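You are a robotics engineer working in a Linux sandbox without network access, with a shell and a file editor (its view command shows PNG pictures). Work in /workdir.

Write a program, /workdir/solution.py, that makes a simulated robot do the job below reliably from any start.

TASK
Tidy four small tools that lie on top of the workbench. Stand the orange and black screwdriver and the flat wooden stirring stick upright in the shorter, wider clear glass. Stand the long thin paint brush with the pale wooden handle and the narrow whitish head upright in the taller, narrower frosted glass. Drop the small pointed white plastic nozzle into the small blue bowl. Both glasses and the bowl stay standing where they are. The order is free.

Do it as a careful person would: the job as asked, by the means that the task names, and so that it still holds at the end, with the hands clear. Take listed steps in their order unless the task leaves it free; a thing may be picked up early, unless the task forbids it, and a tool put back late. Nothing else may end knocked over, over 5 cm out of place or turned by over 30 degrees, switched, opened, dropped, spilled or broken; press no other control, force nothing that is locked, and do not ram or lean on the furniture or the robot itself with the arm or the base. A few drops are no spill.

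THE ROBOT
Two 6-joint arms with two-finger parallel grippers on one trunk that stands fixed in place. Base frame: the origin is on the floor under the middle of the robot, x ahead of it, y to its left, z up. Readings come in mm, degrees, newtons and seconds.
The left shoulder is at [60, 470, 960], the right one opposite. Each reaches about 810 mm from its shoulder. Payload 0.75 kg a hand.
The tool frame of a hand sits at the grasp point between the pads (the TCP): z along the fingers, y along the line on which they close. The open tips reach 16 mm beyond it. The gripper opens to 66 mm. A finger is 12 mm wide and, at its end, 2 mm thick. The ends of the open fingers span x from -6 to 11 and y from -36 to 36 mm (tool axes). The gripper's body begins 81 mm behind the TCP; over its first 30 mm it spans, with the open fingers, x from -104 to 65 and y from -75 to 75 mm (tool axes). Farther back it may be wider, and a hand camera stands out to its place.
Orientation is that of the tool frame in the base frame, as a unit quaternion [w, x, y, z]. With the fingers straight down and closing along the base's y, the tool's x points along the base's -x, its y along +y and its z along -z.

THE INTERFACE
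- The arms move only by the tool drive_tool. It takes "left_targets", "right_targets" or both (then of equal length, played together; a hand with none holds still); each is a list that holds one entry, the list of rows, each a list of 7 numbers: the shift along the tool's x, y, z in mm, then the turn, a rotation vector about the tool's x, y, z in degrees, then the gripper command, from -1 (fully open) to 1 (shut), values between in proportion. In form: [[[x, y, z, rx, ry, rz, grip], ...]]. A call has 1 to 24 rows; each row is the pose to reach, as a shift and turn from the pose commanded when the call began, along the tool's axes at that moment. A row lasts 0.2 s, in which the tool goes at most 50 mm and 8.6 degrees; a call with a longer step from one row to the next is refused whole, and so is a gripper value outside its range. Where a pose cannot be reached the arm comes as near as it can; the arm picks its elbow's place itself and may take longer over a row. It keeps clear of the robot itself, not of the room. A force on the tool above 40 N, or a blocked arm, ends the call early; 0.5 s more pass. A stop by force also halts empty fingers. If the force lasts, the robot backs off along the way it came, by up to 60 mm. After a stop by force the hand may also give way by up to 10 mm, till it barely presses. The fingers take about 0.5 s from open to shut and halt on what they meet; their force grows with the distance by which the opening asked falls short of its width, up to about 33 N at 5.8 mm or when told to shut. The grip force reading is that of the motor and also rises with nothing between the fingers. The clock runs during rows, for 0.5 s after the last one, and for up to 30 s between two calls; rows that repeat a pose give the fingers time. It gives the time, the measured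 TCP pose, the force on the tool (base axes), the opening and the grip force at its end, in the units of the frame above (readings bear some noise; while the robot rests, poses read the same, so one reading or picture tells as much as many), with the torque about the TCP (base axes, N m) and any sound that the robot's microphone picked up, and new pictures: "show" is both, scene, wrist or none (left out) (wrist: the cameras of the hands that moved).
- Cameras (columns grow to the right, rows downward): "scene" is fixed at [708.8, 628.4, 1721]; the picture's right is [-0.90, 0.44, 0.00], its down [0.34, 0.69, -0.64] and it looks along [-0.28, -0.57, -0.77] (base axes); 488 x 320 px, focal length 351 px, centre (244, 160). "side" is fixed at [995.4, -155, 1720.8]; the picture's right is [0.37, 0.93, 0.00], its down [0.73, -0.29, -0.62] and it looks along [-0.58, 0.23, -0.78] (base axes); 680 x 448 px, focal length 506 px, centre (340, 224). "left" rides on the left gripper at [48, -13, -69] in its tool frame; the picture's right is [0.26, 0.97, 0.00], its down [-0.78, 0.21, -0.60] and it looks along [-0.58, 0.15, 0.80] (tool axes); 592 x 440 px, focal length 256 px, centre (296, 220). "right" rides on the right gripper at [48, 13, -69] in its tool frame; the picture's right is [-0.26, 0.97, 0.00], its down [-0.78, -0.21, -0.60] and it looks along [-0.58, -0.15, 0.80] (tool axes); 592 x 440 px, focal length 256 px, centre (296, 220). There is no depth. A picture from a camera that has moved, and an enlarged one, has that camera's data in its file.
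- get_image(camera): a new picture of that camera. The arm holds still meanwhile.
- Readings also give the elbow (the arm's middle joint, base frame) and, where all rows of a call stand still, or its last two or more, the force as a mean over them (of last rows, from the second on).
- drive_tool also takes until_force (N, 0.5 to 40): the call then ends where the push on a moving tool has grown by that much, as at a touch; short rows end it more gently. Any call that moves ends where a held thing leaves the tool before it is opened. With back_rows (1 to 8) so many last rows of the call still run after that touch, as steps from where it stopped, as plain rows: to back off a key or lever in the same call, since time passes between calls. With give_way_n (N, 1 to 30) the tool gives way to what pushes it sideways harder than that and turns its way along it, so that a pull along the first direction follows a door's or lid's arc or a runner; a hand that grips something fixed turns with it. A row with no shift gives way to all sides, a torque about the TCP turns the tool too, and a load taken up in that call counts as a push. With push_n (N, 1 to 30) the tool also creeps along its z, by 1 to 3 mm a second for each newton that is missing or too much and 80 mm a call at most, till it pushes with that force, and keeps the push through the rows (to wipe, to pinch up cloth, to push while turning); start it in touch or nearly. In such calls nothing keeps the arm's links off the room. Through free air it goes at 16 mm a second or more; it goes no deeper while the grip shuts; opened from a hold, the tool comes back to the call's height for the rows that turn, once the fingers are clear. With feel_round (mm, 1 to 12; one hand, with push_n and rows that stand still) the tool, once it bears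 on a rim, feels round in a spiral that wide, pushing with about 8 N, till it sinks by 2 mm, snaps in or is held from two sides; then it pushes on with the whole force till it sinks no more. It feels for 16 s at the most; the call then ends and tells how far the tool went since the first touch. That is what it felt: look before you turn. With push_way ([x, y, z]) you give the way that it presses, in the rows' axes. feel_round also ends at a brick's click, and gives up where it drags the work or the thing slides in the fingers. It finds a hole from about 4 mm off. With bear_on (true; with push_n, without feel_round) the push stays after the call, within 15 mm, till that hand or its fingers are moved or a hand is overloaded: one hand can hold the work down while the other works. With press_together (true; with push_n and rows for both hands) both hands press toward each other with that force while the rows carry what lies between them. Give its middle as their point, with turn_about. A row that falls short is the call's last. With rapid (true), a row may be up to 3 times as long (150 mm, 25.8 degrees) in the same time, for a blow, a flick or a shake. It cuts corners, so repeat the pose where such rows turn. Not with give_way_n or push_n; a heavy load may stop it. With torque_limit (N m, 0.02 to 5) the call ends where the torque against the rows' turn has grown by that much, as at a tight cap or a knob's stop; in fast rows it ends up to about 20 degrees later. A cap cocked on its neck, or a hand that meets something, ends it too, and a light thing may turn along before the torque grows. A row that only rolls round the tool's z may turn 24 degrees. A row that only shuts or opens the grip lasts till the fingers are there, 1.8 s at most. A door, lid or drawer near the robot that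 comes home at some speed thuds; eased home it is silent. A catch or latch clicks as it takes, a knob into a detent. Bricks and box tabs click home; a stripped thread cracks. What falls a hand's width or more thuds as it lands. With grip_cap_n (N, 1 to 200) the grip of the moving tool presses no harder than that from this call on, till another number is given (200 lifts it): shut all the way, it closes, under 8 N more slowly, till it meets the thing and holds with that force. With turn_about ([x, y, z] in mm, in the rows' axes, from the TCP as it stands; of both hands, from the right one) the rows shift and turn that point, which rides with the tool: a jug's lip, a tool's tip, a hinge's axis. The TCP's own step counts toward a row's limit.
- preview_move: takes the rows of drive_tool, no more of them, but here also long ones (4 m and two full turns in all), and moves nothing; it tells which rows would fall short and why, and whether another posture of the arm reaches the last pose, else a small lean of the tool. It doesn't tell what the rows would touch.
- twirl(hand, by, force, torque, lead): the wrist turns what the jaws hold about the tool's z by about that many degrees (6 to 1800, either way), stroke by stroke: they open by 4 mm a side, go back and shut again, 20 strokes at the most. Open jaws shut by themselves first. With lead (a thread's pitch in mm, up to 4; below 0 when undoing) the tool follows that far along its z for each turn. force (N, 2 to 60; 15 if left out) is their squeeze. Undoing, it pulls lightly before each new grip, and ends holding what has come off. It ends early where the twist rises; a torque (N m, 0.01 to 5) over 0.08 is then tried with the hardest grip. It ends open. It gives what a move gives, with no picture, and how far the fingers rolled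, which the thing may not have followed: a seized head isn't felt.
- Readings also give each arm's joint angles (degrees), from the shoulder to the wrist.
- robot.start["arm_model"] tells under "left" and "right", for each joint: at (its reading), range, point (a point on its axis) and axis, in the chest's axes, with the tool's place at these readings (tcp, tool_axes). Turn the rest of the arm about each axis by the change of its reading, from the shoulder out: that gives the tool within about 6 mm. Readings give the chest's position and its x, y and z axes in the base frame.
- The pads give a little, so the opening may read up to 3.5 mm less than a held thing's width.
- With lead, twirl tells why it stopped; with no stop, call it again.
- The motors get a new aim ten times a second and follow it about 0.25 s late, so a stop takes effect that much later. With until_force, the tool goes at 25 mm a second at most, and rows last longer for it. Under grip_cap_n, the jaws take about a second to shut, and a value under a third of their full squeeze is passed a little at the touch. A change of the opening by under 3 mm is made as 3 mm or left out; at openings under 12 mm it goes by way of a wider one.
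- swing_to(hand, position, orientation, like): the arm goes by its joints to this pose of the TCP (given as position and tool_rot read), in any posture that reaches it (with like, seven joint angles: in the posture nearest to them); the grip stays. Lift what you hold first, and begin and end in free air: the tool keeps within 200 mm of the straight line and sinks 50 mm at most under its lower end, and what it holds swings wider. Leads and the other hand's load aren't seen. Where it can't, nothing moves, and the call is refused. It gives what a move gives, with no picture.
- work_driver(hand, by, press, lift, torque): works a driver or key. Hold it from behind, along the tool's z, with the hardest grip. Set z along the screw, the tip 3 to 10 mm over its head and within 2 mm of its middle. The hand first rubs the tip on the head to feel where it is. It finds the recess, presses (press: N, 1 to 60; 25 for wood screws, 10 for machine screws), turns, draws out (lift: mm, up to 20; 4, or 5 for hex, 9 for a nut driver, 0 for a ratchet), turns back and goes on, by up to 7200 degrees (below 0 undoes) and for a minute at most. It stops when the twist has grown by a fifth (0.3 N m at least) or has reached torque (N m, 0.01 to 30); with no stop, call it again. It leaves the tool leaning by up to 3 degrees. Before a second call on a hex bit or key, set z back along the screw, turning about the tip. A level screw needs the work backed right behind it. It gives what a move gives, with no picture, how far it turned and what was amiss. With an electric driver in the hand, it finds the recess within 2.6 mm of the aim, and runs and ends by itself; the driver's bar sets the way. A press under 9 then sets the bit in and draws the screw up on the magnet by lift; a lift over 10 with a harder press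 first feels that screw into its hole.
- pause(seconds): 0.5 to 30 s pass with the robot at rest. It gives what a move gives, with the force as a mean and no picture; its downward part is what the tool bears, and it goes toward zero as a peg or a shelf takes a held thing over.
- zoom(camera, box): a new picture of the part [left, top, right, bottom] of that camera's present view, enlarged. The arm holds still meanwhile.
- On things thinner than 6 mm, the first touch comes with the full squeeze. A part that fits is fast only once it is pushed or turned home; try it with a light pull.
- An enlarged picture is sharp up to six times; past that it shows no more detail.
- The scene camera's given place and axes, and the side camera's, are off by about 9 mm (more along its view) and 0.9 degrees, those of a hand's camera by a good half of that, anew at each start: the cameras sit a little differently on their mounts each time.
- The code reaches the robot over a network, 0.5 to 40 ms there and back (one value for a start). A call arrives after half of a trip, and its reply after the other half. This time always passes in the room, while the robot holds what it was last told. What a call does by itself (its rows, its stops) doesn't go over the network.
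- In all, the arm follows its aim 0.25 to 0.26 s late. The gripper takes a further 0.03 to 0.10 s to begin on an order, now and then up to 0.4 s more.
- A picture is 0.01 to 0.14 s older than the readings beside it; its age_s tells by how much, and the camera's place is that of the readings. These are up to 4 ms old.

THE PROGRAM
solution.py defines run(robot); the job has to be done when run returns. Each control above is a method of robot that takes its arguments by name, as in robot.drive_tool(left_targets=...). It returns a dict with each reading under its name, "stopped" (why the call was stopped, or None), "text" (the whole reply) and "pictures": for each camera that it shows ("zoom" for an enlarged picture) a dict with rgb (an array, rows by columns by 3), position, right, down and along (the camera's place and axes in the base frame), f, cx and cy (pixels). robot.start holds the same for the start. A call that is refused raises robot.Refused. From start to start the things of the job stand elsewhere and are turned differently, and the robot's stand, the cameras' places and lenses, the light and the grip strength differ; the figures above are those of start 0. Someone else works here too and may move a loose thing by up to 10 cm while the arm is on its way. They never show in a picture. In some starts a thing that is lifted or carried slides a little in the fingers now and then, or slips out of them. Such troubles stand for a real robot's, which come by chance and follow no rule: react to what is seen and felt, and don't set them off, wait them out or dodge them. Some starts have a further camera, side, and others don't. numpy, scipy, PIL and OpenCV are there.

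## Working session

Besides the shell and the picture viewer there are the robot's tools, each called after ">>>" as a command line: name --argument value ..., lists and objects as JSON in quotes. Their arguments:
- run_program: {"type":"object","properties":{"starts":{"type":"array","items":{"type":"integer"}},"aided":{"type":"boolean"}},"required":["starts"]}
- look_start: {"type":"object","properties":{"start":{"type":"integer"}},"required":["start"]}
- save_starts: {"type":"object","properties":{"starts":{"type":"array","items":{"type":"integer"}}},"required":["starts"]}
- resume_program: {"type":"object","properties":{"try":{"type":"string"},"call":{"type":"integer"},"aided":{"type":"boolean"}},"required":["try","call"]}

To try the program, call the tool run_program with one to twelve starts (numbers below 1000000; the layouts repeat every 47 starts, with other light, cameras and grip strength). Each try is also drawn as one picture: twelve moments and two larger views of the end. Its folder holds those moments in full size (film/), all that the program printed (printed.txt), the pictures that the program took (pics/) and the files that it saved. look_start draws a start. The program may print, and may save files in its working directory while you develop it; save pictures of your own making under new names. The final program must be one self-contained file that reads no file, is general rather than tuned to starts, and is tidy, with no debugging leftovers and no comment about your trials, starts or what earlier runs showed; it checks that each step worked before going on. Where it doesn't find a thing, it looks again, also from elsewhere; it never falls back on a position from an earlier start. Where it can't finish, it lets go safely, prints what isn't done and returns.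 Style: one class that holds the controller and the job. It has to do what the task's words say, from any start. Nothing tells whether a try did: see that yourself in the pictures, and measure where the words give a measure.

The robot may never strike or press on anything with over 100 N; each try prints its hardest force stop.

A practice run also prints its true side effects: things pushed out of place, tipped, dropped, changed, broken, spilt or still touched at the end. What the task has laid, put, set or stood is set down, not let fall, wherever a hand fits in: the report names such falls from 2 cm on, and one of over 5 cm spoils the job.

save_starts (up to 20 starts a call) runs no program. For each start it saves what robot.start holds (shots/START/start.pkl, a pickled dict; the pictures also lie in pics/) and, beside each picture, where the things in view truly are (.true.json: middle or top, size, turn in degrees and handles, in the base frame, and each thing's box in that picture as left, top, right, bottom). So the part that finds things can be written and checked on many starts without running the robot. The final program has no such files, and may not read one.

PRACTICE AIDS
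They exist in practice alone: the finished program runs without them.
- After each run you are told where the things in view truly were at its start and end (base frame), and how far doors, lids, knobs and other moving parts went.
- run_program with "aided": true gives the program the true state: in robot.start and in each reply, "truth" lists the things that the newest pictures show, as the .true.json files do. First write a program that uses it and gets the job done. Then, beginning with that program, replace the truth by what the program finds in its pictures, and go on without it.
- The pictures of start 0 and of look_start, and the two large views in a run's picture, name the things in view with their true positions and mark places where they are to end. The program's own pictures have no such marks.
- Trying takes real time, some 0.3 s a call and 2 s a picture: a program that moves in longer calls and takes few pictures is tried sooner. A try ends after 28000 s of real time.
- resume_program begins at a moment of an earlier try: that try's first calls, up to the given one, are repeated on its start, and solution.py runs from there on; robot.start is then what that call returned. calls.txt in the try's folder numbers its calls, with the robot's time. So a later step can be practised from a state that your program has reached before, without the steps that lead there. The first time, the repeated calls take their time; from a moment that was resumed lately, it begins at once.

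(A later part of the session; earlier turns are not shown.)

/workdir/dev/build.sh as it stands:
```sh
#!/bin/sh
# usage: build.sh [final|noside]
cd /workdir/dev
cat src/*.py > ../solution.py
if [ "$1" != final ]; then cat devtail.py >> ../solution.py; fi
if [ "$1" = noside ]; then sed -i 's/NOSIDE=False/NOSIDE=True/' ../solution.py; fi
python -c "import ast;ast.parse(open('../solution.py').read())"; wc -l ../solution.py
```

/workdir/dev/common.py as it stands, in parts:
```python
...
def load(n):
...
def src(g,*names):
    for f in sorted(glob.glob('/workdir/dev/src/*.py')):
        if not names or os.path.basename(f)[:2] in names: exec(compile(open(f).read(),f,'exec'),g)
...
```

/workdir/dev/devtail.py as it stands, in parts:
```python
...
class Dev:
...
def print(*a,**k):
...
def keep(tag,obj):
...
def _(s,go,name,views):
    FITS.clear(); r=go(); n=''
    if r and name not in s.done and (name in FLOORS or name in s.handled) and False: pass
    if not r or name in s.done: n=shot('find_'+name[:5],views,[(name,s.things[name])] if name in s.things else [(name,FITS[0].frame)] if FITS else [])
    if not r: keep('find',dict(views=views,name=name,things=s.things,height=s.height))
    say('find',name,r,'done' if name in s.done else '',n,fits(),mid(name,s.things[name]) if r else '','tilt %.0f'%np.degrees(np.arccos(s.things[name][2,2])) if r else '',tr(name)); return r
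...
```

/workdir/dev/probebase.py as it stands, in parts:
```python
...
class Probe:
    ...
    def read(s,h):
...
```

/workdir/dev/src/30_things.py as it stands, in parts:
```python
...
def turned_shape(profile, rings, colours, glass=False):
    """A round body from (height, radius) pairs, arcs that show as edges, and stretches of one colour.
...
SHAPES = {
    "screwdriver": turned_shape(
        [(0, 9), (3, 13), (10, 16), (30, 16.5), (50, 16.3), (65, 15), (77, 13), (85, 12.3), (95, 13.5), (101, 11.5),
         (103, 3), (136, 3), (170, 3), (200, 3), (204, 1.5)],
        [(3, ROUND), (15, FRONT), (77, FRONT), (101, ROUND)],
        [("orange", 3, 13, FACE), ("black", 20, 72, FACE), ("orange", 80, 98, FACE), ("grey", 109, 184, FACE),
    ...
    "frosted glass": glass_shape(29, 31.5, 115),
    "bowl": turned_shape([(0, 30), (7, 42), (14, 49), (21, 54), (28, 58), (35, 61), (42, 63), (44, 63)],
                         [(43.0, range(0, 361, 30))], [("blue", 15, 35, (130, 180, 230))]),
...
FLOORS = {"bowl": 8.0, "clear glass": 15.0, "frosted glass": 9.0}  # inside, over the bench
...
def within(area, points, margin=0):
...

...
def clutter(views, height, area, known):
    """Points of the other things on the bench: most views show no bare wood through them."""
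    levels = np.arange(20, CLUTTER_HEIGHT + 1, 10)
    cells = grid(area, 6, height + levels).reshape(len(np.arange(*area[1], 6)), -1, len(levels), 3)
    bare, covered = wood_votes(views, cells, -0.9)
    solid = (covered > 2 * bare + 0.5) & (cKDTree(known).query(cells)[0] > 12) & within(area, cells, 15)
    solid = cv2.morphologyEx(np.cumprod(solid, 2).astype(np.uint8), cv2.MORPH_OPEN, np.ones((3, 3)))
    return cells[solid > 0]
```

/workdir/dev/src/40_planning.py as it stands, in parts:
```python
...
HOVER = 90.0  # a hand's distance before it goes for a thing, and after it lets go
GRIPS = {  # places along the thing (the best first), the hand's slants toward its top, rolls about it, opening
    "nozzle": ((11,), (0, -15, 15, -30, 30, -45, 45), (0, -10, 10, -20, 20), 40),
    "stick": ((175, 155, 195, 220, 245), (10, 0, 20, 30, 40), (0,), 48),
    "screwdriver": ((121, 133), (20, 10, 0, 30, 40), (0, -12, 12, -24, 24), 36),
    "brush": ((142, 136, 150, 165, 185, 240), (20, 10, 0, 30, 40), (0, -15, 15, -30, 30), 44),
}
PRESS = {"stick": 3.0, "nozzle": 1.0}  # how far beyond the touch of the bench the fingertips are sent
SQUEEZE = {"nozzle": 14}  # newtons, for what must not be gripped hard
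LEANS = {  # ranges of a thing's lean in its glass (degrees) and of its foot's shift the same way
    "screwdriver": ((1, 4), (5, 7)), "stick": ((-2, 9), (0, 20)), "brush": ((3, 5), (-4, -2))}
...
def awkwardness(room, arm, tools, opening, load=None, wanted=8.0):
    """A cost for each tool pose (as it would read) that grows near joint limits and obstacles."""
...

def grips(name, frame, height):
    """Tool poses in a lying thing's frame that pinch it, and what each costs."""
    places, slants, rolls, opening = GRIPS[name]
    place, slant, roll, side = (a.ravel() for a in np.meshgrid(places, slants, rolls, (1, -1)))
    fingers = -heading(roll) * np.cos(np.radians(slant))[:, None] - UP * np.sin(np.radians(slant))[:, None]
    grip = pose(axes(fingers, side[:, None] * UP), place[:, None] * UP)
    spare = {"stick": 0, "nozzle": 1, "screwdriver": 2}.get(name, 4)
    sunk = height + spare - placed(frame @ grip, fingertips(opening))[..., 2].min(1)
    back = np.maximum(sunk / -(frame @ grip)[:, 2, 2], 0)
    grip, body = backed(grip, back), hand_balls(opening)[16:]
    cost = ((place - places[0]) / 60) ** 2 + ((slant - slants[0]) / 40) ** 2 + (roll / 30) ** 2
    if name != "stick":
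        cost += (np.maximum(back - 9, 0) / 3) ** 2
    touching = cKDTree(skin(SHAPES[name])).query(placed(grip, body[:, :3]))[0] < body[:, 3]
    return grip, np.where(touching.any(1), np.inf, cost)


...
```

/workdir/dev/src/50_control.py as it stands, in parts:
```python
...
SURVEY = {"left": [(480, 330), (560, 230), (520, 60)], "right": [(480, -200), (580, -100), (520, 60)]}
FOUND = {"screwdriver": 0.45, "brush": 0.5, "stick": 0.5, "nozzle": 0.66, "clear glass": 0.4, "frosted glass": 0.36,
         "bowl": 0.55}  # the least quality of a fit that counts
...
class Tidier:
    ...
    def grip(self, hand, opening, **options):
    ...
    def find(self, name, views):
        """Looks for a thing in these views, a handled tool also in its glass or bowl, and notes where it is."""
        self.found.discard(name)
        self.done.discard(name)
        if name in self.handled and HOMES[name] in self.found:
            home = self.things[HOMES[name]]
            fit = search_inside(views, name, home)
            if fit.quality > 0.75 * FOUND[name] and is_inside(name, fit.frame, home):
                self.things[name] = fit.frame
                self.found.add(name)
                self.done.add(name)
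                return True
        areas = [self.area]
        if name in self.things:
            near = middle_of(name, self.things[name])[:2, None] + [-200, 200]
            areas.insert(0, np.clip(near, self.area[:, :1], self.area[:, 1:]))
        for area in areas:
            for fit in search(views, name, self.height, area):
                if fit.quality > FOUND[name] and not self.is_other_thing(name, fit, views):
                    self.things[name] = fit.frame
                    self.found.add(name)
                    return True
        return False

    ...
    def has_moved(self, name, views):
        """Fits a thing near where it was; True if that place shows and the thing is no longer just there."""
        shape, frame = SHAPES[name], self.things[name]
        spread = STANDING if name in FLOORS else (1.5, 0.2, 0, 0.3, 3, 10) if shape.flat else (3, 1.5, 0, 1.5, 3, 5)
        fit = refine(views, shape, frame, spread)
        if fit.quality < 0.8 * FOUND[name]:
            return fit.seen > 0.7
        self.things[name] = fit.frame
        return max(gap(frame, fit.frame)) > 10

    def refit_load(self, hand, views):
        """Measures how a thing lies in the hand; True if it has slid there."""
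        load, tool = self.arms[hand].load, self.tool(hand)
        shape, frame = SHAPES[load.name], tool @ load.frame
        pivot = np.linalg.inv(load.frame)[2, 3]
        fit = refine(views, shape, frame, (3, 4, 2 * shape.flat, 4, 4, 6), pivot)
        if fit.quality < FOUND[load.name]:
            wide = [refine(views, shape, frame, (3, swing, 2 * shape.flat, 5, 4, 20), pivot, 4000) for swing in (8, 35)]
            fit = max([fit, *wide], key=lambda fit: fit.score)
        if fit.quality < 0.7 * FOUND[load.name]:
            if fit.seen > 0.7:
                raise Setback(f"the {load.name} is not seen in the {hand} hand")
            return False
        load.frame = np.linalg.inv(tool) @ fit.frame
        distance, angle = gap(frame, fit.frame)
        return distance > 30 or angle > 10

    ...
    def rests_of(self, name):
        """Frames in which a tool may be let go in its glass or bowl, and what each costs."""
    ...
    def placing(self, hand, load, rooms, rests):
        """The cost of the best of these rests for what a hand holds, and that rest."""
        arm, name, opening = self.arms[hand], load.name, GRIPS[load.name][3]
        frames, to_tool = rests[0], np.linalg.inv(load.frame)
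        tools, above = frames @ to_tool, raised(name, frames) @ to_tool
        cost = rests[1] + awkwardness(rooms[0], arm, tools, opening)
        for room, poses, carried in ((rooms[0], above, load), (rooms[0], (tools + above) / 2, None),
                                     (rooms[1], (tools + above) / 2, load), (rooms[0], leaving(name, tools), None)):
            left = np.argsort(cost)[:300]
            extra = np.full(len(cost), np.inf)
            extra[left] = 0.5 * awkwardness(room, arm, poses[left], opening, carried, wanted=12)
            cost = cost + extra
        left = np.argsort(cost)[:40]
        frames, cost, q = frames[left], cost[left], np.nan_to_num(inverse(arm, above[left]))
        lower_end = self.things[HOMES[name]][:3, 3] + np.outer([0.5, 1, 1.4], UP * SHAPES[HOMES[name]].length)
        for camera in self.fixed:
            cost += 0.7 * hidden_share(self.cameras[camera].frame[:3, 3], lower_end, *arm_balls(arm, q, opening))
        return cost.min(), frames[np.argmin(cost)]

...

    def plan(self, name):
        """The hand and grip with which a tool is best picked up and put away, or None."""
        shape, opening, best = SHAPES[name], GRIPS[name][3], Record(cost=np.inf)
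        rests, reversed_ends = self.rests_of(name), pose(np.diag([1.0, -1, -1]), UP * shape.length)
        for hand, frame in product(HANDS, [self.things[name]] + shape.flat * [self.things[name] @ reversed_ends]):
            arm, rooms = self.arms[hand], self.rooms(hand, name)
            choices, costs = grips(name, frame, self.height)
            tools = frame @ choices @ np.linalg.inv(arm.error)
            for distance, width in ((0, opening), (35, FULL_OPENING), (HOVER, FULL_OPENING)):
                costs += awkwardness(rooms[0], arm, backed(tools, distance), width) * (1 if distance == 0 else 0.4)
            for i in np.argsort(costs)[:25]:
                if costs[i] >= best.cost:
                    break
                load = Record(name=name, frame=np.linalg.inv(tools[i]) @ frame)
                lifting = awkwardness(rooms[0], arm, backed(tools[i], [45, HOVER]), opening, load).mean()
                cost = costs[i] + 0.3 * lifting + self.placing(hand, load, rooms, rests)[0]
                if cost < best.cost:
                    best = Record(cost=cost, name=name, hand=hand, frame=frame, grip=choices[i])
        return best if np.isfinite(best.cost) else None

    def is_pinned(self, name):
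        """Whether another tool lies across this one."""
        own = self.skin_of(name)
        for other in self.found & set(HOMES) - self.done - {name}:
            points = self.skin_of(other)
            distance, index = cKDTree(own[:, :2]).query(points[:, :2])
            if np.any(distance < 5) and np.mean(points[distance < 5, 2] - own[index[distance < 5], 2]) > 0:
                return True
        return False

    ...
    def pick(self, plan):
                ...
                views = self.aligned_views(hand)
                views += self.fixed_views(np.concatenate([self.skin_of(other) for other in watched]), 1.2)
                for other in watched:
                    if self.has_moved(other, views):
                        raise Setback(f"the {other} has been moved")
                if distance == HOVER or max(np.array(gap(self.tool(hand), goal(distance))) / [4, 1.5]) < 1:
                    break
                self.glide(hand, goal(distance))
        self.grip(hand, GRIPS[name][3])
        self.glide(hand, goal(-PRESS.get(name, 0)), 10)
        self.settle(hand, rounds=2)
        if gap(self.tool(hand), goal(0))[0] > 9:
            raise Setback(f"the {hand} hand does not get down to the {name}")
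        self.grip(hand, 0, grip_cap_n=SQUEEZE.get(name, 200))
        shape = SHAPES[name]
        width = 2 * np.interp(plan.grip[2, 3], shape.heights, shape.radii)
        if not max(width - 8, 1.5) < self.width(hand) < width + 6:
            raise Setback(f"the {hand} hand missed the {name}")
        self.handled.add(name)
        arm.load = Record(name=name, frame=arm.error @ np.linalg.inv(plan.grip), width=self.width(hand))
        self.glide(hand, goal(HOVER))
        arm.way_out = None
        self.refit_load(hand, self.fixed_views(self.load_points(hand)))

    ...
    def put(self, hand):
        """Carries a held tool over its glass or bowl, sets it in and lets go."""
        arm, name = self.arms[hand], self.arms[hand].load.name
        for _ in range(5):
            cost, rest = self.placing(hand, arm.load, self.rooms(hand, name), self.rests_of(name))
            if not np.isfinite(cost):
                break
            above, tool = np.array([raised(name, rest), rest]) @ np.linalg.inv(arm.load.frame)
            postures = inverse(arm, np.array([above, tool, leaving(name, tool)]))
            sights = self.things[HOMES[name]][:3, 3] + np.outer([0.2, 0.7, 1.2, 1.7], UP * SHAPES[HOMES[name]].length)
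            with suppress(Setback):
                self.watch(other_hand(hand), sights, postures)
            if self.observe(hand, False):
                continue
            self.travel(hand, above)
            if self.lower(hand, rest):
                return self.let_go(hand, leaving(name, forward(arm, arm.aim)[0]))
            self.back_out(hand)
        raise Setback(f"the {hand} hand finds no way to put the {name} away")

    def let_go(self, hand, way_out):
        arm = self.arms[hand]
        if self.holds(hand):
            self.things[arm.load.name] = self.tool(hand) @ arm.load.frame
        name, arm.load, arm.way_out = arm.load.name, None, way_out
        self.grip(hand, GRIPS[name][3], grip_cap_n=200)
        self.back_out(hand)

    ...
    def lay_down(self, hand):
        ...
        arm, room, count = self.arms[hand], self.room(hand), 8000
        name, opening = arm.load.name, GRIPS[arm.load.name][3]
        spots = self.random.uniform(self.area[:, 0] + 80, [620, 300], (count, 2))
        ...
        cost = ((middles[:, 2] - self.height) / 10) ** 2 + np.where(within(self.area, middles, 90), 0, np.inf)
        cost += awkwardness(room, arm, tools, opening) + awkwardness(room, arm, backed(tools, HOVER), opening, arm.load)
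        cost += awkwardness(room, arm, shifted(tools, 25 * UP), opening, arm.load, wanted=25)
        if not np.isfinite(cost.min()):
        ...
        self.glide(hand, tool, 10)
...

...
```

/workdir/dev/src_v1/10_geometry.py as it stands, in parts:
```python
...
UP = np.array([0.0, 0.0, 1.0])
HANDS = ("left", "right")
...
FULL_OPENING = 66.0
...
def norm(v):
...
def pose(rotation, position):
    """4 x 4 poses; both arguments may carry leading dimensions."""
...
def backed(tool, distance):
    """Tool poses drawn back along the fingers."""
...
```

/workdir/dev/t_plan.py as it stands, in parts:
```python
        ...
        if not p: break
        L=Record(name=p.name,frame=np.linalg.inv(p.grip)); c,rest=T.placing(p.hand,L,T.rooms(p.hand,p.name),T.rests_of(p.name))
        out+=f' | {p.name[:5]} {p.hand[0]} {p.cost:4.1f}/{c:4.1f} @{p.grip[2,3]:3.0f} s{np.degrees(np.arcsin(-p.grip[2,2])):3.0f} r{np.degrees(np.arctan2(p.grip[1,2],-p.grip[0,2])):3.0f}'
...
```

```bash
cd /workdir/dev; python - <<'E'
def sub(path,old,new):
    s=open(path).read(); assert s.count(old)>=1,(path,old); open(path,'w').write(s.replace(old,new,1))
P='src/30_things.py'
sub(P,'turned_shape([(0, 30), (7, 42), (14, 49), (21, 54), (28, 58), (35, 61), (42, 63), (44, 63)],','turned_shape([(0, 3), (1, 32), (7, 42), (14, 49), (21, 54), (28, 58), (35, 61), (42, 63), (44, 63)],')
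sub(P,'''    solid = (covered > 2 * bare + 0.5) & (cKDTree(known).query(cells)[0] > 12) & within(area, cells, 15)
''','''    unknown = within(area, cells, 15) & (cKDTree(known[:, :2]).query(cells[..., :2])[0] > 8)
    solid = unknown & (covered > 2 * bare + 0.5)
''')
E
cat > /tmp/ed.py <<'E'
def sub(path,old,new):
    s=open(path).read(); assert s.count(old)==1,(path,s.count(old),old); open(path,'w').write(s.replace(old,new,1))
def between(path,a,b,new):
    s=open(path).read(); i=s.index(a); j=s.index(b,i) if b else len(s); open(path,'w').write(s[:i]+new+s[j:])
G,C,T,P,K=['/workdir/dev/src/'+n for n in ('10_geometry.py','20_cameras.py','30_things.py','40_planning.py','50_control.py')]
D='/workdir/dev/devtail.py'
E
cp /tmp/ed.py ed.py
export OMP_NUM_THREADS=1; (python t_plan.py 'range(1,7)' > /tmp/p1.txt 2>&1 & python t_plan.py 'range(7,13)' > /tmp/p2.txt 2>&1; wait); cat /tmp/p1.txt /tmp/p2.txt
python - <<'E'
from common import *
for n in (2,17,21,23,30):
    s,t=load(n); print(n,[(k[:6],t[k]['centre'][:2],t[k]['yaw']) for k in ('cross screwdriver','drinking glass','frosted glass','sash brush')])
E
```

```text
1 [ 252. -232.] | nozzl r  3.3/ 2.6 @ 14 s 15 r -0 | brush l  0.6/ 0.4 @142 s 20 r -0 | screw l  0.7/ 0.5 @122 s 10 r -0 | stick l  0.8/ 0.4 @180 s 20 r -0  5s
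2 [ 312. -232.] | nozzl r  3.1/ 2.6 @ 11 s  0 r -0 | screw l  7.5/ 0.9 @121 s  0 r 12 | stick l  0.8/ 1.1 @178 s 10 r -0 | brush l  0.5/ 0.3 @142 s 20 r -0  5s
3 [ 300. -280.] | nozzl r  2.1/ 2.2 @ 11 s  0 r -0 | screw l  1.0/ 0.9 @123 s 10 r -0 | stick r  1.4/ 1.0 @201 s 20 r -0 | brush l  0.6/ 0.4 @142 s 20 r -0  4s
4 [ 300. -284.] | nozzl r  8.9/ 5.5 @ 15 s 15 r 10 | screw l  1.6/ 1.1 @133 s  0 r -0 | stick r  1.3/ 0.9 @177 s 10 r -0 | brush l  0.5/ 0.3 @142 s 20 r -0  5s
5 [ 204. -228.] | nozzl r  2.1/ 1.9 @ 11 s  0 r -0 | screw l  0.7/ 0.6 @124 s 20 r -0 | stick l  0.8/ 0.6 @180 s 20 r -0 | brush l  0.5/ 0.3 @142 s 10 r -0  8s
6 [ 300. -232.] | nozzl r  2.8/ 2.0 @ 11 s  0 r -0 | screw l  1.2/ 0.7 @123 s 10 r -0 | stick l  1.7/ 0.7 @203 s 30 r -0 | brush l  0.6/ 0.3 @142 s 30 r -0  5s
7 [ 248. -228.] | nozzl r  1.4/ 1.4 @ 11 s  0 r -0 | screw l  0.7/ 0.5 @134 s 10 r -0 | stick l  1.9/ 0.7 @206 s 40 r -0 | brush l  0.6/ 0.4 @136 s 20 r -0  8s
8 [ 300. -284.] | nozzl r  1.7/ 1.9 @ 11 s  0 r -0 | screw l  0.8/ 0.6 @136 s 20 r -0 | stick r  1.8/ 0.6 @228 s 30 r -0 | brush l  0.5/ 0.3 @142 s 20 r -0  6s
9 [ 252. -176.] | nozzl r  5.9/ 6.2 @ 11 s  0 r -0 | brush l  0.6/ 0.4 @142 s 20 r -0 | screw l  0.4/ 0.3 @124 s 20 r -0 | stick r  1.9/ 0.9 @202 s 30 r -0  7s
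10 [ 304. -184.] | nozzl r  2.9/ 2.5 @  8 s-15 r  0 | screw l  0.7/ 0.6 @124 s 20 r -0 | stick l  0.9/ 0.5 @200 s 20 r -0 | brush l  0.5/ 0.3 @142 s 20 r -0  6s
11 [ 296. -276.] | nozzl r  3.5/ 3.1 @ 11 s  0 r -0 | screw l  0.9/ 0.6 @136 s 20 r -0 | stick r  1.8/ 0.7 @228 s 30 r -0 | brush l  0.9/ 0.2 @150 s 30 r 15  3s
12 [ 296. -232.] | nozzl r  2.2/ 3.1 @ 14 s 15 r -0 | brush l  0.6/ 0.5 @142 s 20 r -0 | screw l  0.5/ 0.4 @124 s 20 r -0 | stick l  1.4/ 0.5 @203 s 30 r -0  7s
2 [('cross ', [516.0, 255.0], 87.0), ('drinki', [622.0, 6.0], 109.0), ('froste', [604.0, 305.0], 47.0), ('sash b', [459.0, 360.0], -178.0)]
17 [('cross ', [487.0, 71.0], -79.0), ('drinki', [580.0, 4.0], -86.0), ('froste', [614.0, 208.0], 84.0), ('sash b', [456.0, 311.0], 178.0)]
21 [('cross ', [470.0, 150.0], 0.0), ('drinki', [548.0, 67.0], -42.0), ('froste', [477.0, 244.0], 20.0), ('sash b', [409.0, 360.0], -178.0)]
23 [('cross ', [418.0, 191.0], 152.0), ('drinki', [594.0, 125.0], -150.0), ('froste', [553.0, 336.0], 105.0), ('sash b', [409.0, 360.0], -178.0)]
30 [('cross ', [454.0, 94.0], 0.0), ('drinki', [495.0, 27.0], -89.0), ('froste', [609.0, 269.0], 25.0), ('sash b', [460.0, 310.0], -178.0)]
```

View /workdir/shots/21/pics/000_side.png

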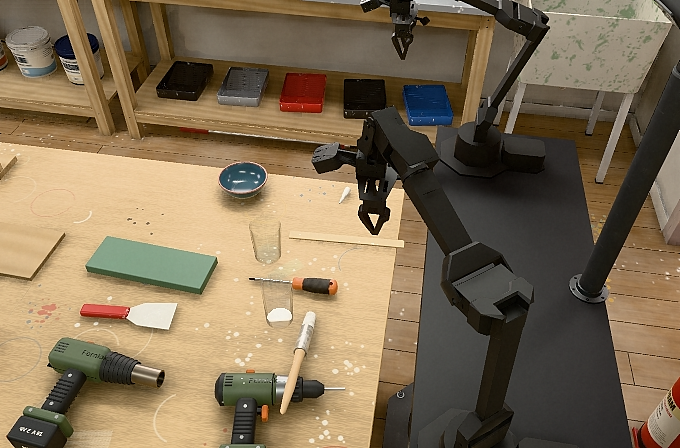

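```bash
cd /workdir/dev; python - <<'E'
from ed import *
between(P,'GRIPS = {','PRESS = ','''GRIPS = {  # opening, places along the thing (the best first), the hand's slants toward its top, rolls about it
    "nozzle": [(40, (11,), (0, -15, 15, -30, 30, -45, 45), (0, -10, 10, -20, 20))],
    "stick": [(48, (175, 155, 195, 220, 245, 140), (10, 0, 20, 30, 40, -15, -30), (0,))],
    "screwdriver": [(28, (121, 133), (20, 10, 0, 30, 40, -10, -20), (0, -10, 10, -20, 20)),
                    (56, (90, 60, 35), (0, 15, -15, -30), (0, -10, 10, -20, 20))],
    "brush": [(44, (142, 136, 150, 165, 185, 240), (20, 10, 0, 30, 40), (0, -15, 15, -30, 30)),
              (52, (112, 90), (0, 15, 30, -15, -30), (0, -15, 15, -30, 30))],
}
''')
sub(P,'PRESS = {"stick": 3.0, "nozzle": 1.0}  # how far beyond the touch of the bench the fingertips are sent\n','PRESS = {"stick": 3.0, "nozzle": 1.0}  # how far beyond the touch of the bench the fingertips are sent\nDETOUR = 25.0  # the cost of laying a tool down elsewhere to grip it anew\n')
sub(P,'''def grips(name, frame, height):
    """Tool poses in a lying thing's frame that pinch it, and what each costs."""
    places, slants, rolls, opening = GRIPS[name]
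''','''def grips(name, frame, height, opening, places, slants, rolls):
    """Tool poses in a lying thing's frame that pinch it, and what each costs."""
''')
sub(P,'''    spare = {"stick": 0, "nozzle": 1, "screwdriver": 2}.get(name, 4)
    sunk = height + spare - placed''','''    sunk = height + (name != "stick") - placed''')
sub(P,'''((place - places[0]) / 60) ** 2''','''((place - GRIPS[name][0][1][0]) / 60) ** 2''')
sub(P,'(np.maximum(back - 9, 0) / 3) ** 2','(np.maximum(back - 10, 0) / 2) ** 2')
sub(K,'arm, name, opening = self.arms[hand], load.name, GRIPS[load.name][3]','arm, name, opening = self.arms[hand], load.name, load.opening')
between(K,'    def plan(','    def is_pinned(','''    def plan(self, name):
        """The hand and grip with which a tool is best picked up and put away, or None."""
        shape, rests, best = SHAPES[name], self.rests_of(name), Record(cost=np.inf)
        frames = [self.things[name]] + shape.flat * [self.things[name] @ pose(np.diag([1, -1, -1]), UP * shape.length)]
        for kind, hand, frame in product(GRIPS[name], HANDS, frames):
            arm, rooms, opening = self.arms[hand], self.rooms(hand, name), kind[0]
            choices, costs = grips(name, frame, self.height, *kind)
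            tools = frame @ choices @ np.linalg.inv(arm.error)
            for distance, width in ((0, opening), (35, FULL_OPENING), (HOVER, FULL_OPENING)):
                costs += awkwardness(rooms[0], arm, backed(tools, distance), width) * (1 if distance == 0 else 0.4)
            for i in np.argsort(costs)[:25]:
                if costs[i] >= best.cost:
                    break
                load = Record(name=name, frame=np.linalg.inv(tools[i]) @ frame, opening=opening)
                lifting = awkwardness(rooms[0], arm, backed(tools[i], [45, HOVER]), opening, load).mean()
                cost = costs[i] + 0.3 * lifting + min(self.placing(hand, load, rooms, rests)[0], DETOUR)
                if cost < best.cost:
                    best = Record(cost=cost, name=name, hand=hand, frame=frame, grip=choices[i], opening=opening)
        return best if np.isfinite(best.cost) else None

''')
sub(K,'self.grip(hand, GRIPS[name][3])','self.grip(hand, plan.opening)')
sub(K,'''arm.load = Record(name=name, frame=arm.error @ np.linalg.inv(plan.grip), width=self.width(hand))''','''arm.load = Record(name=name, frame=arm.error @ np.linalg.inv(plan.grip), opening=plan.opening,
                          width=self.width(hand))''')
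sub(K,'''        name, arm.load, arm.way_out = arm.load.name, None, way_out
        self.grip(hand, GRIPS[name][3], grip_cap_n=200)
''','''        opening, arm.load, arm.way_out = arm.load.opening, None, way_out
        self.grip(hand, opening, grip_cap_n=200)
''')
sub(K,'name, opening = arm.load.name, GRIPS[arm.load.name][3]','name, opening = arm.load.name, arm.load.opening')
sub(K,'''            if not np.isfinite(cost):
                break
            above,''','''            if cost > 2 * DETOUR:
                break
            above,''')
sub(K,'''        cost += awkwardness(room, arm, tools, opening) + awkwardness(room, arm, backed(tools, HOVER), opening, arm.load)
''','''        for home in self.found & set(FLOORS):
            cost += (np.maximum(190 - norm((middles - self.things[home][:3, 3])[:, :2]), 0) / 40) ** 2
        cost += awkwardness(room, arm, tools, opening) + awkwardness(room, arm, backed(tools, HOVER), opening, arm.load)
''')
sub('t_plan.py','frame=np.linalg.inv(p.grip))','frame=np.linalg.inv(p.grip),opening=p.opening)')
sub(D,"""    if r and name not in s.done and (name in FLOORS or name in s.handled) and False: pass
""","")
sub(D,"if not r: keep('find',dict(views=views,name=name,things=s.things,height=s.height))","if not r or (name in s.handled and name not in Dev.kept): keep('find',dict(views=views,name=name,things=s.things,height=s.height,area=s.area,truth=Dev.truth)); Dev.kept.add(name) if name in s.done else 0")
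sub(D,"NOSIDE=False\n","NOSIDE=False; kept=set()\n")
E
export OMP_NUM_THREADS=1; (python t_plan.py '(2,4,9,17,21)' > /tmp/p1.txt 2>&1 & python t_plan.py '(0,18,23,25,30)' > /tmp/p2.txt 2>&1; wait); cat /tmp/p1.txt /tmp/p2.txt; (python t_det.py all stick,screwdriver > /tmp/p1.txt 2>&1 & python t_det.py noside stick,bowl > /tmp/p2.txt 2>&1; wait); cat /tmp/p1.txt /tmp/p2.txt; ./build.sh
```

```text
2 [ 312. -232.] | nozzl r  3.1/ 2.6 @ 11 s  0 r -0 | screw l  4.1/ 1.8 @119 s-10 r 10 | stick l  0.7/ 0.7 @178 s 10 r -0 | brush l  0.5/ 0.3 @142 s 20 r -0  6s
4 [ 300. -284.] | nozzl r  9.8/ 5.5 @ 15 s 15 r 10 | screw l  1.7/ 1.1 @133 s  0 r -0 | stick r  1.3/ 0.9 @177 s 10 r -0 | brush l  0.5/ 0.3 @142 s 20 r -0  5s
9 [ 252. -176.] | nozzl r  5.9/ 6.2 @ 11 s  0 r -0 | brush l  0.6/ 0.4 @142 s 20 r -0 | screw l  0.4/ 0.3 @123 s 20 r -0 | stick r  1.9/ 0.9 @202 s 30 r -0  10s
17  | nozzl r  3.2/ 2.5 @ 11 s  0 r -0 | screw l  3.3/ 2.0 @119 s-10 r-10 | stick r  0.9/ 0.6 @180 s 20 r -0 | brush l  0.4/ 0.3 @150 s 20 r -0  4s
21  | nozzl r  2.3/ 2.4 @ 11 s  0 r -0 | screw l  7.5/ 2.9 @129 s-20 r-20 | stick r  0.6/ 0.5 @178 s 10 r -0 | brush l  0.4/ 0.2 @150 s 20 r -0  5s
0  | nozzl r  1.7/ 1.9 @ 11 s  0 r -0 | screw l  1.9/ 0.9 @121 s  0 r 10 | stick r  1.9/ 1.3 @180 s 20 r -0 | brush l  0.4/ 0.3 @150 s 20 r -0  3s
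18  | nozzl r  1.4/ 1.8 @ 11 s  0 r -0 | screw l  1.9/ 0.6 @133 s  0 r-10 | stick l  0.8/ 0.5 @180 s 20 r -0 | brush l  0.4/ 0.4 @150 s 20 r -0  6s
23  | nozzl r  1.3/ 1.4 @ 11 s  0 r -0 | screw l  3.8/ 0.5 @133 s  0 r 20 | stick l  1.0/ 0.6 @183 s 30 r -0 | brush l  0.3/ 0.2 @150 s 20 r -0  5s
25  | nozzl r  2.0/ 1.8 @ 14 s 15 r -0 | screw l  1.3/ 0.7 @123 s 10 r 10 | stick l  1.6/ 0.5 @228 s 30 r -0 | brush l  0.4/ 0.3 @150 s 10 r -0  3s
30  | nozzl r  1.8/ 2.1 @ 11 s  0 r -0 | screw l  4.3/ 1.7 @119 s-10 r 20 | stick r  1.1/ 0.5 @203 s 30 r -0 | brush l  0.3/ 0.2 @150 s 20 r -0  3s
all
stick   1 75/48 |  1 72/38 |  3 79/47 |  2 77/46 |  1 78/43 |  2 67/43 |  1 79/45 |  2 75/48 |  3 72/47 |  1 77/51 |  1 74/51 |  1 72/51
screwd  3 69/53 |  2 66/27 |  1 77/33 |  3 72/29 |  2 76/62 |  1 74/29 |  4 75/45 |  3 73/30 |  3 65/39 |  2 75/23 |  2 72/18 |  3 55/27
noside
stick   1 74/49 |  1 73/48 |  3 77/49 |  3 74/49 |  1 77/43 |  2 64/50 |  1 77/48 |  2 76/50 |  3 70/51 |  1 77/50 |  2 73/55 |  1 72/52
bowl    2 85/ 0 |  6 81/ 0 |  2 84/42 |  2 83/ 0 |  3 85/ 0 |  2 82/ 0 |  3 87/28 |  2 85/46 |  2 83/31 |  1 86/ 0 |  2 83/49 |  1 85/ 0
1614 ../solution.py
```

```bash
cd /workdir/dev; python - <<'E'
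from ed import *
between(K,'FOUND = {','STOCK = ','''FOUND = {"screwdriver": 0.45, "brush": 0.5, "stick": 0.58, "nozzle": 0.66, "clear glass": 0.4, "frosted glass": 0.36,
         "bowl": 0.55}  # the least quality of a fit that counts, anywhere on the bench
EXPECTED = {"screwdriver": 0.33, "brush": 0.33, "stick": 0.33, "nozzle": 0.45, "clear glass": 0.3, "frosted glass": 0.27,
            "bowl": 0.45}  # and where the thing is expected
''')
sub(K,'fit.quality > 0.75 * FOUND[name]','fit.quality > EXPECTED[name]')
sub(K,'if fit.quality < 0.8 * FOUND[name]:','if fit.quality < (FOUND[name] + EXPECTED[name]) / 2 - 0.03:')
sub(K,'if fit.quality < FOUND[load.name]:','if fit.quality < 1.25 * EXPECTED[load.name]:')
sub(K,'if fit.quality < 0.7 * FOUND[load.name]:','if fit.quality < EXPECTED[load.name]:')
E
./build.sh
```

```text
1616 ../solution.py
```

>>> run_program --starts '[1,2,4,21]' --aided true

```text
start 1: the program ran to its end; ended at 1082 s after 877 calls; force stops 0; side effects: none; picture: runs/011_start1/film.png
truly, at the start (base frame, mm): sash brush middle [410.0, 354.0, 923.0], turned -178.0 degrees; frosted glass middle [579.0, 246.0, 938.0], turned 22.0 degrees; cross screwdriver middle [363.0, 238.0, 895.0], turned -19.0 degrees; drinking glass middle [462.0, 104.0, 929.0], turned -79.0 degrees; stirring stick middle [432.0, -10.0, 882.0], turned 175.0 degrees; cartridge nozzle middle [543.0, -144.0, 887.0], turned -127.0 degrees; small bowl middle [662.0, -176.0, 902.0], turned 80.0 degrees; cordless driver bit middle [370.0, 412.0, 908.0], turned to -0.5 degrees (shut 0.0, open 360.0); cordless driver direction switch middle [496.0, 398.0, 907.0], slid to 0.0 (shut 0.0, open 14.0); cordless driver trigger middle [447.0, 476.0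, 909.0], slid to -0.0 (shut 0.0, open 8.0); cordless driver middle [459.0, 485.0, 909.0], turned -170.0 degrees
truly, at the end (base frame, mm): sash brush middle [410.0, 354.0, 923.0], turned -178.0 degrees; frosted glass middle [579.0, 246.0, 938.0], turned 22.0 degrees; cross screwdriver middle [363.0, 238.0, 895.0], turned -19.0 degrees; drinking glass middle [462.0, 104.0, 929.0], turned -79.0 degrees; stirring stick middle [432.0, -10.0, 882.0], turned 175.0 degrees; cartridge nozzle middle [380.0, -122.0, 884.0], turned 176.0 degrees; small bowl middle [662.0, -176.0, 902.0], turned 80.0 degrees; cordless driver bit middle [370.0, 412.0, 908.0], turned to -0.5 degrees (shut 0.0, open 360.0); cordless driver trigger middle [447.0, 476.0, 909.0], slid to -0.0 (shut 0.0, open 8.0); cordless driver middle [459.0, 485.0, 909.0], turned -170.0 degrees; battery pack A middle [457.0, 593.0, 911.0], turned -170.0 degrees; cordless driver direction switch middle [496.0, 398.0, 907.0], slid to 0.0 (shut 0.0, open 14.0)
truly, parts that move: cordless driver bit turns from 0 (shut) to 360 (open) degrees: -0.5 at the start, -0.5 to -0.5 on the way, -0.5 at the end; cordless driver direction switch slides from 0 (shut) to 14 (open) mm: 0 at the start, 0 to 0 on the way, 0 at the end; cordless driver trigger slides from 0 (shut) to 8 (open) mm: -0 at the start, -0 to -0 on the way, -0 at the end; battery pack A latch turns from 0 (shut) to 60 (open) degrees: 0 at the start, 0 to 0 on the way, 0 at the end
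the nozzle is not seen in the right hand
the nozzle is not seen in the right hand
the nozzle is not seen in the right hand
the nozzle is not seen in the right hand
the nozzle is not seen in the right hand
the nozzle is not seen in the right hand
the nozzle is not seen in the right hand
the nozzle is not seen in the right hand
the nozzle is not seen in the right hand
the nozzle is not seen in the right hand
the nozzle is not seen in the right hand
the nozzle is not seen in the right hand
the nozzle is not seen in the right hand
the nozzle is not seen in the right hand
not done: the nozzle
not done: the screwdriver
not done: the stick
not done: the brush

start 2: the program ran to its end; ended at 1063 s after 855 calls; force stops 0; side effects: none; picture: runs/011_start2/film.png
truly, at the start (base frame, mm): sash brush middle [459.0, 360.0, 922.0], turned -178.0 degrees; frosted glass middle [604.0, 305.0, 938.0], turned 47.0 degrees; cross screwdriver middle [516.0, 255.0, 895.0], turned 87.0 degrees; drinking glass middle [622.0, 6.0, 929.0], turned 109.0 degrees; stirring stick middle [408.0, 41.0, 882.0], turned 103.0 degrees; cartridge nozzle middle [458.0, -178.0, 887.0], turned -41.0 degrees; small bowl middle [683.0, -134.0, 902.0], turned 105.0 degrees; cordless driver bit middle [420.0, 412.0, 908.0], turned to -0.5 degrees (shut 0.0, open 360.0)
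truly, at the end (base frame, mm): sash brush middle [586.0, 313.0, 1027.0], turned 133.0 degrees; frosted glass middle [604.0, 305.0, 938.0], turned 47.0 degrees; cross screwdriver middle [622.0, 16.0, 993.0], turned 114.0 degrees; drinking glass middle [622.0, 6.0, 929.0], turned 109.0 degrees; stirring stick middle [601.0, -26.0, 1030.0], turned 57.0 degrees; cartridge nozzle middle [679.0, -126.0, 891.0], turned -179.0 degrees; small bowl middle [683.0, -134.0, 902.0], turned 105.0 degrees; cordless driver bit middle [420.0, 412.0, 908.0], turned to -0.5 degrees (shut 0.0, open 360.0); cordless driver trigger middle [497.0, 476.0, 909.0], slid to -0.0 (shut 0.0, open 8.0); cordless driver middle [509.0, 485.0, 909.0], turned -170.0 degrees; battery pack A middle [507.0, 593.0, 911.0], turned -170.0 degrees; cordless driver direction switch middle [546.0, 398.0, 907.0], slid to 0.0 (shut 0.0, open 14.0); battery pack A latch middle [547.0, 603.0, 911.0], turned to 0.0 degrees (shut 0.0, open 60.0)
truly, parts that move: cordless driver bit turns from 0 (shut) to 360 (open) degrees: -0.5 at the start, -0.5 to -0.5 on the way, -0.5 at the end; cordless driver trigger slides from 0 (shut) to 8 (open) mm: -0 at the start, -0 to -0 on the way, -0 at the end; cordless driver direction switch slides from 0 (shut) to 14 (open) mm: 0 at the start, 0 to 0 on the way, 0 at the end; battery pack A latch turns from 0 (shut) to 60 (open) degrees: 0 at the start, 0 to 0 on the way, 0 at the end; heat gun switch slides from 0 (shut) to 14 (open) mm: 0 at the start, 0 to 0 on the way, 0 at the end
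the nozzle is not seen in the right hand
the nozzle is not seen in the right hand
looking again for frosted glass
the nozzle is not seen in the right hand
the nozzle is not seen in the right hand
the nozzle is not seen in the right hand
the nozzle is not seen in the right hand
the nozzle is not seen in the right hand
the nozzle is not seen in the right hand
looking again for frosted glass
the nozzle is in the bowl
the screwdriver is in the clear glass
the stick is in the clear glass
the brush is in the frosted glass

start 4: the program ran to its end; ended at 1074 s after 820 calls; force stops 1, the hardest at 40 N; side effects: none; picture: runs/011_start4/film.png
truly, at the start (base frame, mm): sash brush middle [460.0, 310.0, 922.0], turned -178.0 degrees; frosted glass middle [569.0, 239.0, 938.0], turned 1.0 degrees; cross screwdriver middle [474.0, 127.0, 895.0], turned -153.0 degrees; drinking glass middle [636.0, 13.0, 929.0], turned 12.0 degrees; stirring stick middle [475.0, -63.0, 882.0], turned 0.0 degrees; cartridge nozzle middle [562.0, -115.0, 887.0], turned -165.0 degrees; small bowl middle [734.0, -149.0, 902.0], turned 77.0 degrees; cordless driver bit middle [420.0, 362.0, 908.0], turned to -0.5 degrees (shut 0.0, open 360.0)
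truly, at the end (base frame, mm): sash brush middle [460.0, 309.0, 922.0], turned -178.0 degrees; frosted glass middle [569.0, 239.0, 938.0], turned 1.0 degrees; cross screwdriver middle [640.0, 13.0, 993.0], turned 161.0 degrees; drinking glass middle [637.0, 13.0, 929.0], turned 11.0 degrees; stirring stick middle [603.0, -4.0, 1030.0], turned 25.0 degrees; cartridge nozzle middle [729.0, -140.0, 889.0], turned 169.0 degrees; small bowl middle [734.0, -149.0, 902.0], turned 77.0 degrees; cordless driver bit middle [420.0, 362.0, 908.0], turned to -0.5 degrees (shut 0.0, open 360.0); cordless driver trigger middle [497.0, 426.0, 909.0], slid to -0.0 (shut 0.0, open 8.0); battery pack A middle [507.0, 543.0, 911.0], turned -170.0 degrees; cordless driver middle [510.0, 434.0, 909.0], turned -170.0 degrees; battery pack A latch middle [548.0, 553.0, 911.0], turned to 0.0 degrees (shut 0.0, open 60.0); cordless driver direction switch middle [546.0, 348.0, 907.0], slid to 0.0 (shut 0.0, open 14.0)
truly, parts that move: cordless driver bit turns from 0 (shut) to 360 (open) degrees: -0.5 at the start, -0.5 to -0.5 on the way, -0.5 at the end; cordless driver trigger slides from 0 (shut) to 8 (open) mm: -0 at the start, -0 to -0 on the way, -0 at the end; battery pack A latch turns from 0 (shut) to 60 (open) degrees: 0 at the start, 0 to 0 on the way, 0 at the end; cordless driver direction switch slides from 0 (shut) to 14 (open) mm: 0 at the start, 0 to 0 on the way, 0 at the end; heat gun switch slides from 0 (shut) to 14 (open) mm: 0 at the start, 0 to 0 on the way, 0 at the end
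the right hand finds no way to put the nozzle away
the nozzle is not seen in the right hand
the nozzle is not seen in the right hand
the nozzle is not seen in the right hand
the nozzle has been moved
the nozzle is not seen in the right hand
the nozzle is not seen in the right hand
the nozzle is not seen in the right hand
the nozzle is not seen in the right hand
the right hand was stopped: stopped in row 1 (right hand): the force on the tool passed its limit at 40 N (the readings are from after the stop); the commanded pose is now the measured one
the nozzle is in the bowl
the screwdriver is in the clear glass
not done: the stick
not done: the brush

start 21: the program ran to its end; ended at 1038 s after 832 calls; force stops 0; side effects: none; picture: runs/011_start21/film.png
truly, at the start (base frame, mm): sash brush middle [409.0, 360.0, 922.0], turned -178.0 degrees; frosted glass middle [477.0, 244.0, 938.0], turned 20.0 degrees; cross screwdriver middle [470.0, 150.0, 895.0], turned 0.0 degrees; drinking glass middle [548.0, 67.0, 929.0], turned -42.0 degrees; stirring stick middle [374.0, -15.0, 882.0], turned -177.0 degrees; cartridge nozzle middle [405.0, -168.0, 887.0], turned 74.0 degrees; small bowl middle [669.0, -152.0, 902.0], turned -59.0 degrees; cordless driver bit middle [370.0, 412.0, 908.0], turned to -0.5 degrees (shut 0.0, open 360.0); cordless driver direction switch middle [496.0, 398.0, 907.0], slid to 0.0 (shut 0.0, open 14.0); cordless driver trigger middle [447.0, 476.0, 909.0], slid to -0.0 (shut 0.0, open 8.0); cordless driver middle [459.0, 485.0, 909.0], turned -170.0 degrees
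truly, at the end (base frame, mm): sash brush middle [409.0, 360.0, 922.0], turned -178.0 degrees; frosted glass middle [477.0, 244.0, 938.0], turned 20.0 degrees; cross screwdriver middle [470.0, 150.0, 895.0], turned 0.0 degrees; drinking glass middle [548.0, 67.0, 929.0], turned -42.0 degrees; stirring stick middle [374.0, -15.0, 882.0], turned -177.0 degrees; cartridge nozzle middle [407.0, -98.0, 886.0], turned 163.0 degrees; small bowl middle [669.0, -152.0, 902.0], turned -59.0 degrees; cordless driver bit middle [370.0, 412.0, 908.0], turned to -0.5 degrees (shut 0.0, open 360.0); cordless driver trigger middle [447.0, 476.0, 909.0], slid to -0.0 (shut 0.0, open 8.0); cordless driver middle [459.0, 485.0, 909.0], turned -170.0 degrees; battery pack A middle [457.0, 593.0, 911.0], turned -170.0 degrees
truly, parts that move: cordless driver bit turns from 0 (shut) to 360 (open) degrees: -0.5 at the start, -0.5 to -0.5 on the way, -0.5 at the end; cordless driver direction switch slides from 0 (shut) to 14 (open) mm: 0 at the start, 0 to 0 on the way, 0 at the end; cordless driver trigger slides from 0 (shut) to 8 (open) mm: -0 at the start, -0 to -0 on the way, -0 at the end
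the nozzle is not seen in the right hand
the nozzle is not seen in the right hand
the nozzle is not seen in the right hand
the nozzle is not seen in the right hand
the nozzle is not seen in the right hand
the nozzle is not seen in the right hand
the nozzle is not seen in the right hand
the nozzle is not seen in the right hand
the nozzle is not seen in the right hand
the nozzle is not seen in the right hand
the right hand cannot go straight on
the nozzle is not seen in the right hand
the nozzle is not seen in the right hand
the nozzle is not seen in the right hand
not done: the nozzle
not done: the screwdriver
not done: the stick
not done: the brush
```

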